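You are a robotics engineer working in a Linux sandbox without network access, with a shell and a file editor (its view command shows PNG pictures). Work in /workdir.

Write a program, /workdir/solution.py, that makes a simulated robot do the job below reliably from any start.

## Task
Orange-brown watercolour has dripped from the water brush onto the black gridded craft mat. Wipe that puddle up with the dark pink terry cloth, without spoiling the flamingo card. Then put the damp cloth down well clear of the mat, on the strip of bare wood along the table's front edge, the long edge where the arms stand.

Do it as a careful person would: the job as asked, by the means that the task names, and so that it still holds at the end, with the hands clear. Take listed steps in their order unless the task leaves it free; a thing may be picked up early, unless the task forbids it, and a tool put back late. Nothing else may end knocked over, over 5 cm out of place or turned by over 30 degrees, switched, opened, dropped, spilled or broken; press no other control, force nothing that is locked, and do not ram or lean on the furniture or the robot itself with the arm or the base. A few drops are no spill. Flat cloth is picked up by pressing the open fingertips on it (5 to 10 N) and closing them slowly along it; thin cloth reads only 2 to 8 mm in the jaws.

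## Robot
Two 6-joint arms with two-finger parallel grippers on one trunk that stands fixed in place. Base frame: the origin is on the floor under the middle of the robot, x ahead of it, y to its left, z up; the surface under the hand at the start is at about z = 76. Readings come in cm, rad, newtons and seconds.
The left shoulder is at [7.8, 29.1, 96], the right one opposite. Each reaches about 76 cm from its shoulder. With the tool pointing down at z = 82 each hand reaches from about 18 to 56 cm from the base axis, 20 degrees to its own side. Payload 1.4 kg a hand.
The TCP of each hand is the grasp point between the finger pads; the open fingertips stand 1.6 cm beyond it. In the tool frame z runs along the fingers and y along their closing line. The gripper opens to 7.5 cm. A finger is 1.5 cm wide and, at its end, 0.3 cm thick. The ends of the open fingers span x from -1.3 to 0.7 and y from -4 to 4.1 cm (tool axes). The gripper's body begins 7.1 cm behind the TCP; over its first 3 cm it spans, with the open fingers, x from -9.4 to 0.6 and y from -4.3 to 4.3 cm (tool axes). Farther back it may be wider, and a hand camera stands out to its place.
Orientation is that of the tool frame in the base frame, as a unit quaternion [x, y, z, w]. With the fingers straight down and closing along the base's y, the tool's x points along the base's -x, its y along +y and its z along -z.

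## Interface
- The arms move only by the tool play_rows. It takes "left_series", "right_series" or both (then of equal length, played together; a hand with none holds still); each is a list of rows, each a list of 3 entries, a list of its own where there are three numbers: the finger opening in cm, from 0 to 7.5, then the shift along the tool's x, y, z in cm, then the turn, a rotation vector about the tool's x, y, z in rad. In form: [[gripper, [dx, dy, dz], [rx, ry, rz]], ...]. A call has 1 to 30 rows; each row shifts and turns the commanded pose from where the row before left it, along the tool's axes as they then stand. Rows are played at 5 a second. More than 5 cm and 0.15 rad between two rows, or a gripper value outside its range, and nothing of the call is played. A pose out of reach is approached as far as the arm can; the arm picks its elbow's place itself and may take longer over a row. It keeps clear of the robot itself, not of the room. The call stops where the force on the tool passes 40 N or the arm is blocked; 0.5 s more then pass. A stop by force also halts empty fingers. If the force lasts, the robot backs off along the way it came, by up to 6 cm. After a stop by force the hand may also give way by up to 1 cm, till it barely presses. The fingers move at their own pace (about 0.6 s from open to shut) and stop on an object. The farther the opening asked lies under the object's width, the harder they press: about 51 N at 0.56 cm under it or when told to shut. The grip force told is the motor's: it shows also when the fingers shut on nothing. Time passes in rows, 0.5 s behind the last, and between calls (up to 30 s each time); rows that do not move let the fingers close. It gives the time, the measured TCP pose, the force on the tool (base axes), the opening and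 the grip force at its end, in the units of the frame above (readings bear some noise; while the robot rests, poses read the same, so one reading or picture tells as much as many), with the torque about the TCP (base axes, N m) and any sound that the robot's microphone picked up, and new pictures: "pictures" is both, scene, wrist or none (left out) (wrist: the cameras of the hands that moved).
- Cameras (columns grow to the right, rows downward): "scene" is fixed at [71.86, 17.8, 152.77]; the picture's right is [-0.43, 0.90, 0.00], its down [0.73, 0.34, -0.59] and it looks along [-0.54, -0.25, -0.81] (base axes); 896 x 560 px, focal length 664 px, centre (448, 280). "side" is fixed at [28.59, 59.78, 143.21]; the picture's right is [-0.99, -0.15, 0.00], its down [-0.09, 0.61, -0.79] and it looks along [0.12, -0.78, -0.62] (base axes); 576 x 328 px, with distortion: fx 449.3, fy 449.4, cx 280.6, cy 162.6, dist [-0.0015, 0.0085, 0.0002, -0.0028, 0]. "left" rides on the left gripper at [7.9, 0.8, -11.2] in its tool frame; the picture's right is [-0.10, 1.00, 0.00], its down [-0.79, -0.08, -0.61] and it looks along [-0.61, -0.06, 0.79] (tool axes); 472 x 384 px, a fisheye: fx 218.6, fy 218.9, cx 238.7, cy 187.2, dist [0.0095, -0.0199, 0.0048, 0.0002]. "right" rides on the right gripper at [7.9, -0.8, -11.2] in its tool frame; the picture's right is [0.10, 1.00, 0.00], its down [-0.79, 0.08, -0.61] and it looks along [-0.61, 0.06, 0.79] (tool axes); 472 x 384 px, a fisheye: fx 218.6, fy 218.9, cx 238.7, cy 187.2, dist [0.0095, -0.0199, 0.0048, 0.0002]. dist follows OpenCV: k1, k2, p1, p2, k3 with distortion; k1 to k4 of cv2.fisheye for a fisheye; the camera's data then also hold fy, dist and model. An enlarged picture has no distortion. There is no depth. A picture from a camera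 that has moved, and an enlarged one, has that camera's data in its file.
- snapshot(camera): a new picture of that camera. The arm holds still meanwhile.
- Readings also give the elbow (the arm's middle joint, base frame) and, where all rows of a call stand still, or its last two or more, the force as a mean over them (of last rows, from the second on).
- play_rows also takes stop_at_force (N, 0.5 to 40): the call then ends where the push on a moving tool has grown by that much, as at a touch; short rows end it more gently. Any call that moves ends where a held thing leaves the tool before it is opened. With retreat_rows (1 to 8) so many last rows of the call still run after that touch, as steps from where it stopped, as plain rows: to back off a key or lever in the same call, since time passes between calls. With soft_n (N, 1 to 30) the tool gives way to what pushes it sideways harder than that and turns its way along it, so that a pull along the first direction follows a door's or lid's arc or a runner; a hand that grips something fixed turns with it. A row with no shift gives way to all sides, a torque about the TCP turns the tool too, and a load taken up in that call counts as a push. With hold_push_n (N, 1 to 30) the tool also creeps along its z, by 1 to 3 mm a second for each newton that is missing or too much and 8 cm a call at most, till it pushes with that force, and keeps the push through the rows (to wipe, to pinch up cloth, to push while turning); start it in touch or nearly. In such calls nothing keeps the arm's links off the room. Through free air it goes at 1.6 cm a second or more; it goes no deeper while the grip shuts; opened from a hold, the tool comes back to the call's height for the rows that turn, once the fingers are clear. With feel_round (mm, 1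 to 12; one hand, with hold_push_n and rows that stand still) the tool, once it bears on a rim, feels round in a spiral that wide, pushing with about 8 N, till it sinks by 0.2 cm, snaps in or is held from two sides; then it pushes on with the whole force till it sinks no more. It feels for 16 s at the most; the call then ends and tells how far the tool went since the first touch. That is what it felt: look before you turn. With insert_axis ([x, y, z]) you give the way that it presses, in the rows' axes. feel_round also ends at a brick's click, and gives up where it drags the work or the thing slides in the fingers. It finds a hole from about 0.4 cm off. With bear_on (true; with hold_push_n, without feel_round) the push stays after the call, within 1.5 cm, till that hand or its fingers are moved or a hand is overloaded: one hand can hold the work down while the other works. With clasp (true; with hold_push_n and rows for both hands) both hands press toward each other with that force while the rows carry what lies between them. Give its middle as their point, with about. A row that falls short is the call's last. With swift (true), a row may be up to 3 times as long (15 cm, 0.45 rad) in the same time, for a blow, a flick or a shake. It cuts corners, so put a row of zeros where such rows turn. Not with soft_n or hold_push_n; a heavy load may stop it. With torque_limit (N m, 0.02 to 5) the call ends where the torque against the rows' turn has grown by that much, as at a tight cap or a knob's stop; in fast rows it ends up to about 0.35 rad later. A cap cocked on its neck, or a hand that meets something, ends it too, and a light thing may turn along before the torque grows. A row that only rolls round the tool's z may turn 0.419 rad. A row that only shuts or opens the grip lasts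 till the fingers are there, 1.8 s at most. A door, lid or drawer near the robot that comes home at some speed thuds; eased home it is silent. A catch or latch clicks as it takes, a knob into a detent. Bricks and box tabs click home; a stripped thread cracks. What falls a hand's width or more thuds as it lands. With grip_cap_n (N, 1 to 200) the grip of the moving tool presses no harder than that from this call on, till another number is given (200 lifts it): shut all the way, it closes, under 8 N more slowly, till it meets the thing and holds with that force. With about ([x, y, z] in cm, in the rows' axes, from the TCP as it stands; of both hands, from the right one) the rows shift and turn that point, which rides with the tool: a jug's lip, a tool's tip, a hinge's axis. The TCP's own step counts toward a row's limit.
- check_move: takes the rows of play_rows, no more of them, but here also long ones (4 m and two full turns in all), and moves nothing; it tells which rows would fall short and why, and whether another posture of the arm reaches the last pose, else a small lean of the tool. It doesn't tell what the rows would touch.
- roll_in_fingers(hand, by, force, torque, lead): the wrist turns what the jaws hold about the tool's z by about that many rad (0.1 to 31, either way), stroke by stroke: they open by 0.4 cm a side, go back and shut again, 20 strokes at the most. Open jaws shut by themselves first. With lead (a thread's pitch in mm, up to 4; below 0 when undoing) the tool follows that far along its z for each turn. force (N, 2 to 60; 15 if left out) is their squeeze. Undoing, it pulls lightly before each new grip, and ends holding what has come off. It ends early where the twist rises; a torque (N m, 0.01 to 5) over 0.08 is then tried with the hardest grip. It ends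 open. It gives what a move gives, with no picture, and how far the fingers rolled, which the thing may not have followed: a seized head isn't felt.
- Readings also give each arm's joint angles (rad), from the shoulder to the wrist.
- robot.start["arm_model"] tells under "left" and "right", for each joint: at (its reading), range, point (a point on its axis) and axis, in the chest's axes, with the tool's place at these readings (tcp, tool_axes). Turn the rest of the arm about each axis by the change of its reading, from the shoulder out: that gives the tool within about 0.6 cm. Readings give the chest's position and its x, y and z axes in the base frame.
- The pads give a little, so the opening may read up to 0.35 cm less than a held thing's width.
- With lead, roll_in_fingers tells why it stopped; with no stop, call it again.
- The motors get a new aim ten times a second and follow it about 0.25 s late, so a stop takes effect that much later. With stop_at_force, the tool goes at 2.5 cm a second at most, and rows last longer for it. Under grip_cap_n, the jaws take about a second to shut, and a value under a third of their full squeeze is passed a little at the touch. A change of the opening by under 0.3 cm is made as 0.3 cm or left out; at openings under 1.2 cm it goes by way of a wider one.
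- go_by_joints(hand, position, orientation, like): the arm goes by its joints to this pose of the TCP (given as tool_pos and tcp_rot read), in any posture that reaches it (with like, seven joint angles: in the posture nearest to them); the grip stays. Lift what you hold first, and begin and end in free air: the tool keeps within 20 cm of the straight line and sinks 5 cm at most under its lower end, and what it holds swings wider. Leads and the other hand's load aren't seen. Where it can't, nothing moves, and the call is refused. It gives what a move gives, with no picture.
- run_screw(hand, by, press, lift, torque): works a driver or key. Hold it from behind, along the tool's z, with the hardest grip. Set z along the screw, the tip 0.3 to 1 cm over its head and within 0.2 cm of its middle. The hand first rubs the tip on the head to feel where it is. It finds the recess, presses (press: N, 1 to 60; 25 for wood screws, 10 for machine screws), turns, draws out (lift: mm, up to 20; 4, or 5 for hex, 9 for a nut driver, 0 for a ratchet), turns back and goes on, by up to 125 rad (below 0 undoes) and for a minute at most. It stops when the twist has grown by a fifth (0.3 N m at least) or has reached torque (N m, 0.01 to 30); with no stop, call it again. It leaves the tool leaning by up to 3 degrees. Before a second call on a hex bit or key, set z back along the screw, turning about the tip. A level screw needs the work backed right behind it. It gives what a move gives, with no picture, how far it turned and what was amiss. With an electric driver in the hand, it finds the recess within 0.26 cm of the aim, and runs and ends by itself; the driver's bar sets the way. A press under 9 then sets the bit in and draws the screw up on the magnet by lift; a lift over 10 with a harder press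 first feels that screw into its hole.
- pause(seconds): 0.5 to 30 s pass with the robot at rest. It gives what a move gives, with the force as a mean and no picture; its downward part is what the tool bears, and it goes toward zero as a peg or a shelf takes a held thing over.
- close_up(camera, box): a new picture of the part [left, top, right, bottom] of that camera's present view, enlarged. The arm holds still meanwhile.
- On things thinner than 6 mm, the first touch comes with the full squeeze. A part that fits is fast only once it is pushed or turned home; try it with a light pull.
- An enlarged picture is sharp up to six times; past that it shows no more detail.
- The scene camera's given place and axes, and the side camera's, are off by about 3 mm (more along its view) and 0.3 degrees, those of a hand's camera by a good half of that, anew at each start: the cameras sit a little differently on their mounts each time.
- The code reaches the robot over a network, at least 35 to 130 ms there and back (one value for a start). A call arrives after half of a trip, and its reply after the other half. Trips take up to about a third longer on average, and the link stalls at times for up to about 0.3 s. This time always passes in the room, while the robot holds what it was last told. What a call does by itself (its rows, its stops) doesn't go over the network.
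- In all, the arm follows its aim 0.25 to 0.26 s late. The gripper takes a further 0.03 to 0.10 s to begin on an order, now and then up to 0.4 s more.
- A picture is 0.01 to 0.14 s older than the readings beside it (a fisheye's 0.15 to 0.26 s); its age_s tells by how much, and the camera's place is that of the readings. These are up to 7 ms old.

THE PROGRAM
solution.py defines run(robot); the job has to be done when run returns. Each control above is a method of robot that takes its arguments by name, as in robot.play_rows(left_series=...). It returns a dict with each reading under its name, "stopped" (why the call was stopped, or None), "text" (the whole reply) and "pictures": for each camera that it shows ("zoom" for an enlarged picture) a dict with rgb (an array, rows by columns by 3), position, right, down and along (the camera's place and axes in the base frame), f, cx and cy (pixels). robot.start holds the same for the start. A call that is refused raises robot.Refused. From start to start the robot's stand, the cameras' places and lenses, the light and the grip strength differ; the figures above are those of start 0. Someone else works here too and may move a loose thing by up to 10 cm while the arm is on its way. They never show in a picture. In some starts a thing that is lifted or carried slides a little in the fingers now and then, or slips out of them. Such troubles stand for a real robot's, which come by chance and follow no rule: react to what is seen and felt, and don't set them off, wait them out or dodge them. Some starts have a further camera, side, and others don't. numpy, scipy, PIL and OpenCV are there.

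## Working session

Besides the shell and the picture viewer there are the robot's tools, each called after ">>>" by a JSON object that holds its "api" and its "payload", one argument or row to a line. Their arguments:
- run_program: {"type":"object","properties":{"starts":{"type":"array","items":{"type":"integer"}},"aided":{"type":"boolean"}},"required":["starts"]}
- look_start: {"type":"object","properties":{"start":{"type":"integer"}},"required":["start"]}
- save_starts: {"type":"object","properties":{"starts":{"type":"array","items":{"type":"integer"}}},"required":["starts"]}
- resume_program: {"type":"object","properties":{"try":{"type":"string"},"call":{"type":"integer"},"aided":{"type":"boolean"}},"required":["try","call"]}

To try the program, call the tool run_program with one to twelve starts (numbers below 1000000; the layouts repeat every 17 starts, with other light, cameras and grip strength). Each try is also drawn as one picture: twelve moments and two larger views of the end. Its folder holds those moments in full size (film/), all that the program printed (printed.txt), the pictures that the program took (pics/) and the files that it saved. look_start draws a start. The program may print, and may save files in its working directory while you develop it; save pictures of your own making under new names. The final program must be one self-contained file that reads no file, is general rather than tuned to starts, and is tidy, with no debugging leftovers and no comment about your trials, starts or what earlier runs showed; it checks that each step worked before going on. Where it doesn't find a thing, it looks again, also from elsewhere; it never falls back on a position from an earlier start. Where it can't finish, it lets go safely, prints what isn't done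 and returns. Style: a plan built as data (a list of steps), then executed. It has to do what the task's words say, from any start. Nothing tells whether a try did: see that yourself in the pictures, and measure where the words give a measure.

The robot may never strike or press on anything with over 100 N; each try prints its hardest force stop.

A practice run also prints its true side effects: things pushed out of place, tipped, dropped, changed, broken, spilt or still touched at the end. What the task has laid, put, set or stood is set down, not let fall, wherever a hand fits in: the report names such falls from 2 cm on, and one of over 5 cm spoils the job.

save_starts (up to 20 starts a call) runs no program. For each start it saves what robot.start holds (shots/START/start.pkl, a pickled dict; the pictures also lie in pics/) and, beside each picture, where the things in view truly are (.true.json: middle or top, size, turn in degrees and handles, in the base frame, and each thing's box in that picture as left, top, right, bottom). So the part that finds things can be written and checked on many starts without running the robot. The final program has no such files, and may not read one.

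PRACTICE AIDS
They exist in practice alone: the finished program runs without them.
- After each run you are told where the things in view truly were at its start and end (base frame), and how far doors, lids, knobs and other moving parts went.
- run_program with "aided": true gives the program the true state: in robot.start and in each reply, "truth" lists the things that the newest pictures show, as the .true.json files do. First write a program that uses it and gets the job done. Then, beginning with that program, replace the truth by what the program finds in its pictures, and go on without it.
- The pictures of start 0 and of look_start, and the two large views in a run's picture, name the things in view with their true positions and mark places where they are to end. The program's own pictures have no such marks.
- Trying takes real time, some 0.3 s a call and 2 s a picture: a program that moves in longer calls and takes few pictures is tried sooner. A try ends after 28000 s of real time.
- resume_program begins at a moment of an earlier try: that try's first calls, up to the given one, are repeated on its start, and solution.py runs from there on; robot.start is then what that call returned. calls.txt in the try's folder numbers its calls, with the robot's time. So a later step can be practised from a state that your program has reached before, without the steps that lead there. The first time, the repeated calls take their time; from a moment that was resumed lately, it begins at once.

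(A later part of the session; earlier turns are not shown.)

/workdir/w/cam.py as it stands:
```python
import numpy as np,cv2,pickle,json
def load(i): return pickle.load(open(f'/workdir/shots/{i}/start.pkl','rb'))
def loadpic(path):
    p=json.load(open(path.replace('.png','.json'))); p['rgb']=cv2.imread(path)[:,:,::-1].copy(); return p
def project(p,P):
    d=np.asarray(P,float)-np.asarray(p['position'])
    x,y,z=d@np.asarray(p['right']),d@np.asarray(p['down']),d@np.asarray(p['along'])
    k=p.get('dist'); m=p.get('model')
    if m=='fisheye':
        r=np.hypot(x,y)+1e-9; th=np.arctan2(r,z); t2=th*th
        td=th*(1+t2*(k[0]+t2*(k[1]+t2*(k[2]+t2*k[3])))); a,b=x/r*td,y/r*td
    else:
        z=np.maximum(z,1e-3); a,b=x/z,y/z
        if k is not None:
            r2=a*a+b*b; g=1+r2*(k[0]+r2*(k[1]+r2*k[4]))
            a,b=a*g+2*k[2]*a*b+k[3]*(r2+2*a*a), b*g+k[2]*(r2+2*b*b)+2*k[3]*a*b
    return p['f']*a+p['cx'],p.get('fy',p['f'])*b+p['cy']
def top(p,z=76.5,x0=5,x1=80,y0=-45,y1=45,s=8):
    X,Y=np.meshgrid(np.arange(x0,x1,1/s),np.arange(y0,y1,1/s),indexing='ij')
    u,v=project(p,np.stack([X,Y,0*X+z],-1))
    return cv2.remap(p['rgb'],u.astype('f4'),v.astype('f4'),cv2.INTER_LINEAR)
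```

View /workdir/w/ba19.jpg

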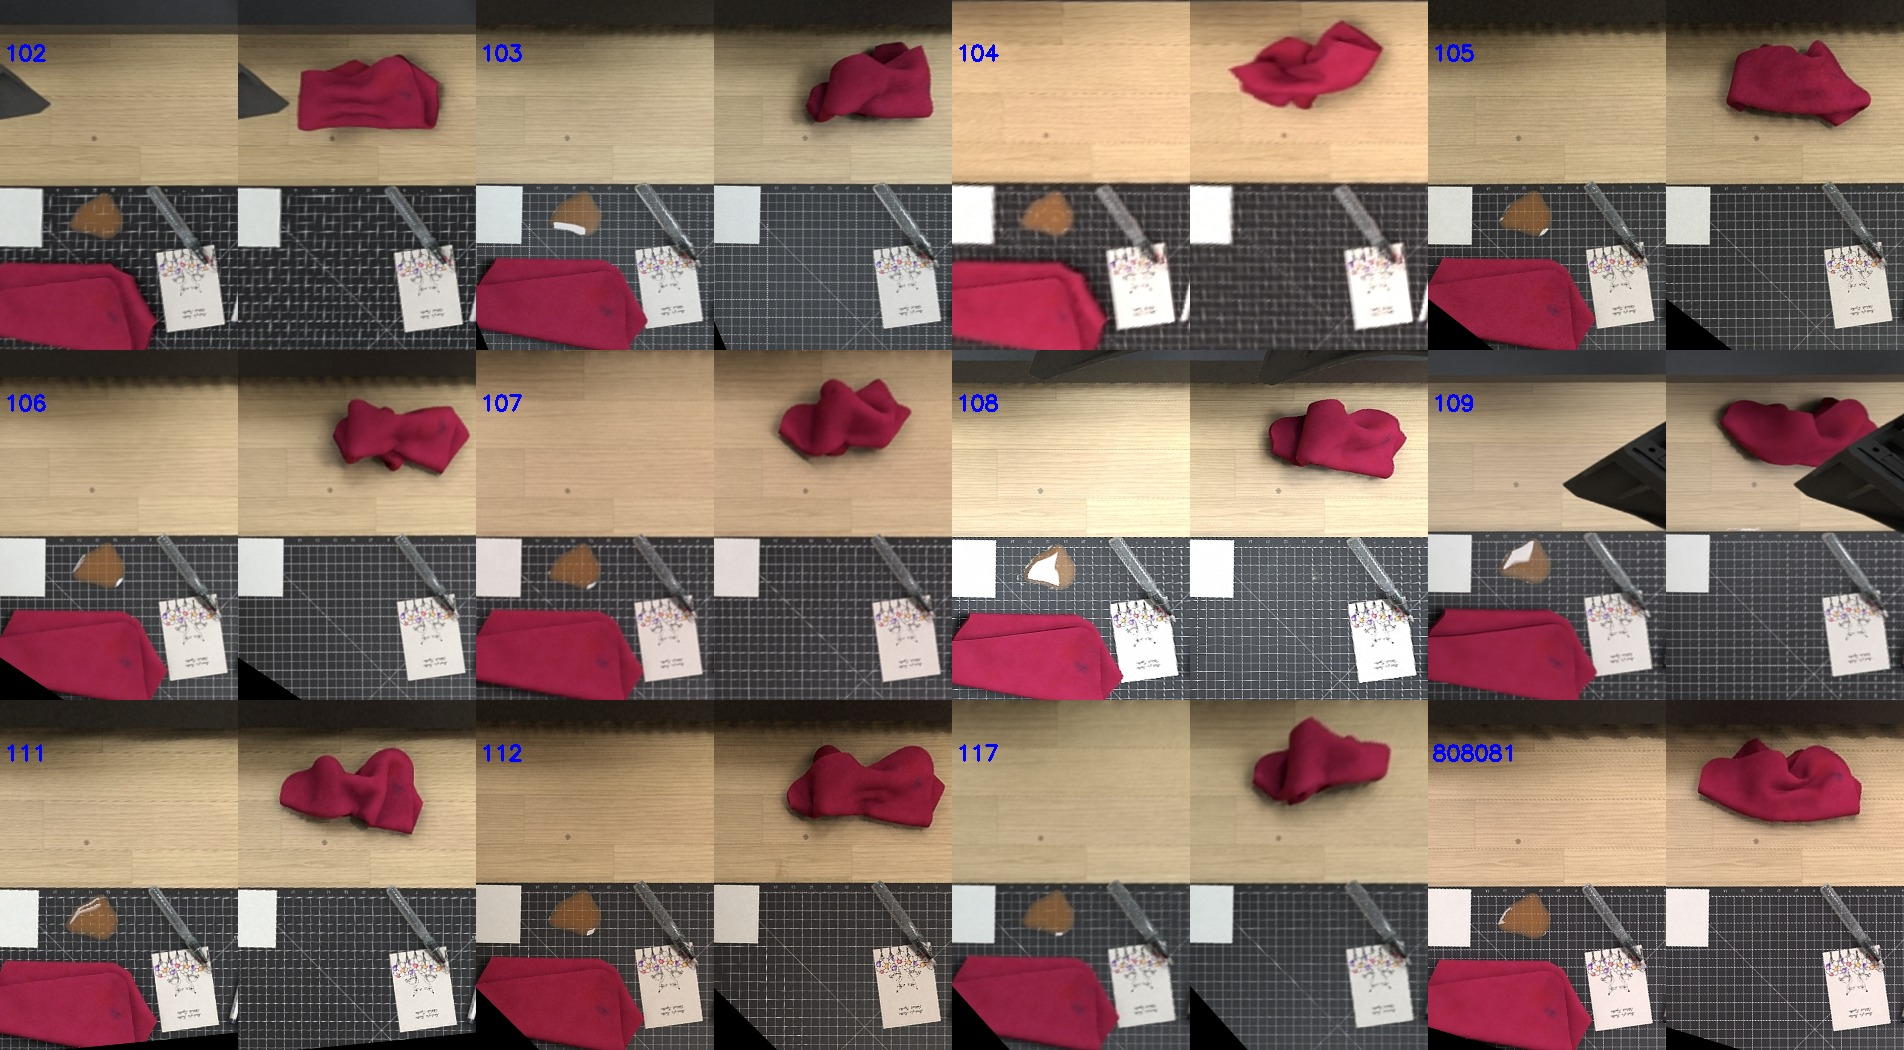

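View /workdir/w/z19.jpg

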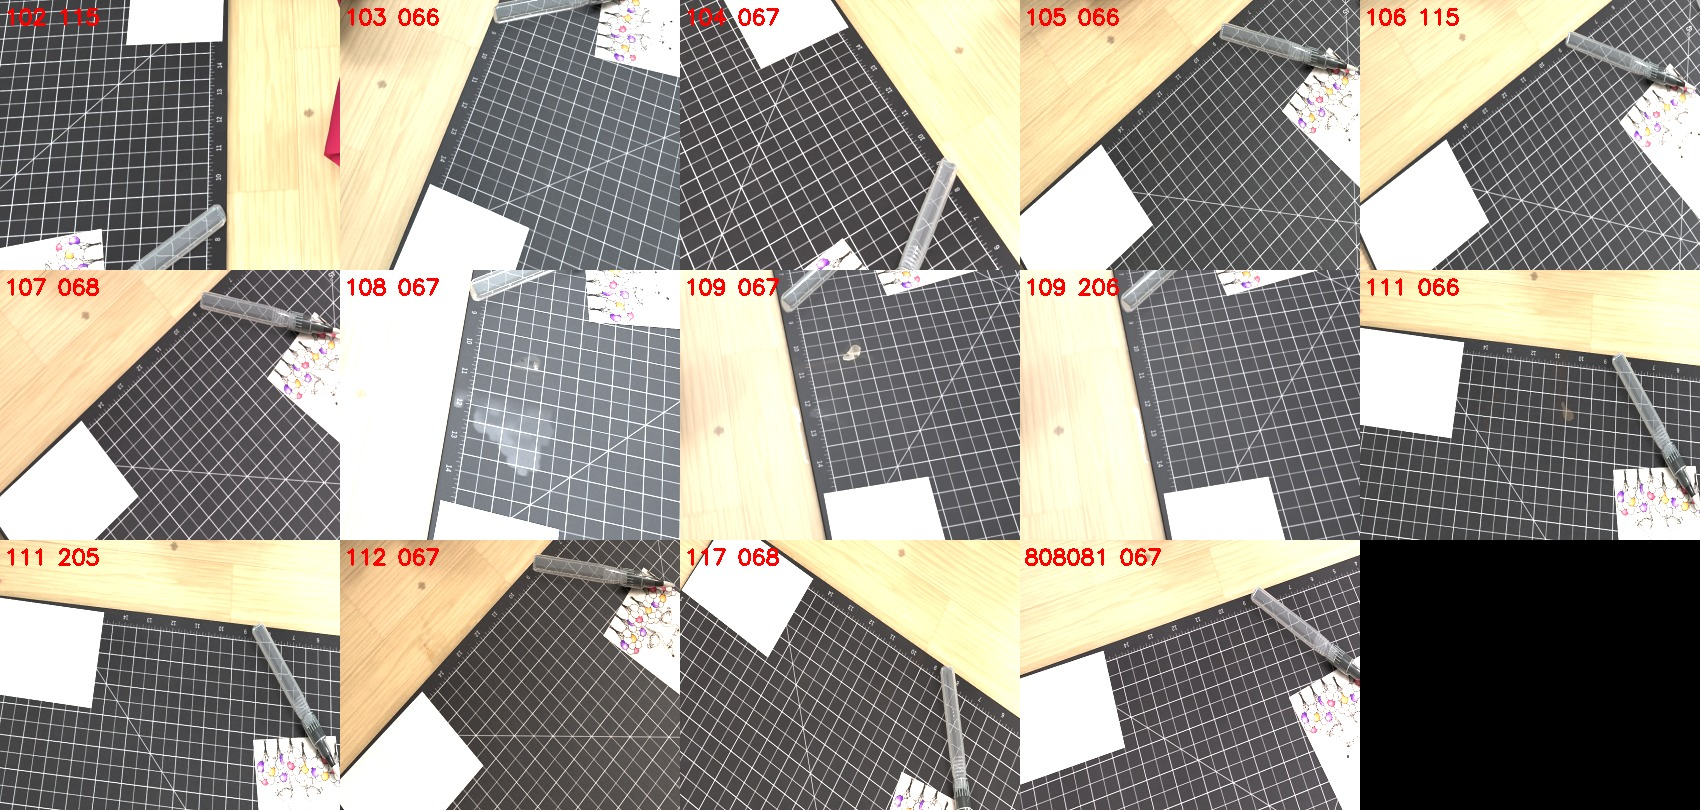

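```bash
cd /workdir/w && python3 gaps.py 019_start107; cd .. && md5sum solution.py && grep -nE "open\(|pickle|imread|imwrite|truth|sleep|^import|^from" solution.py; awk 'length>120' solution.py | wc -l; cat runs/019*/printed.txt | sort | uniq -c
```

```text
    107 off [0.1 1.2] brush  0.9  3.4  0.7  3.5  0.7  3.5 -0.0 | card  4.4  5.6  4.5  5.4  6.3  5.5  5.5
d382befaf19b9865baa327435575a3cb  solution.py
5:from collections import namedtuple
7:import cv2
8:import numpy as np
9:from scipy import ndimage
10:from scipy.optimize import least_squares
11:from scipy.spatial.transform import Rotation
0
     12 Done.
```

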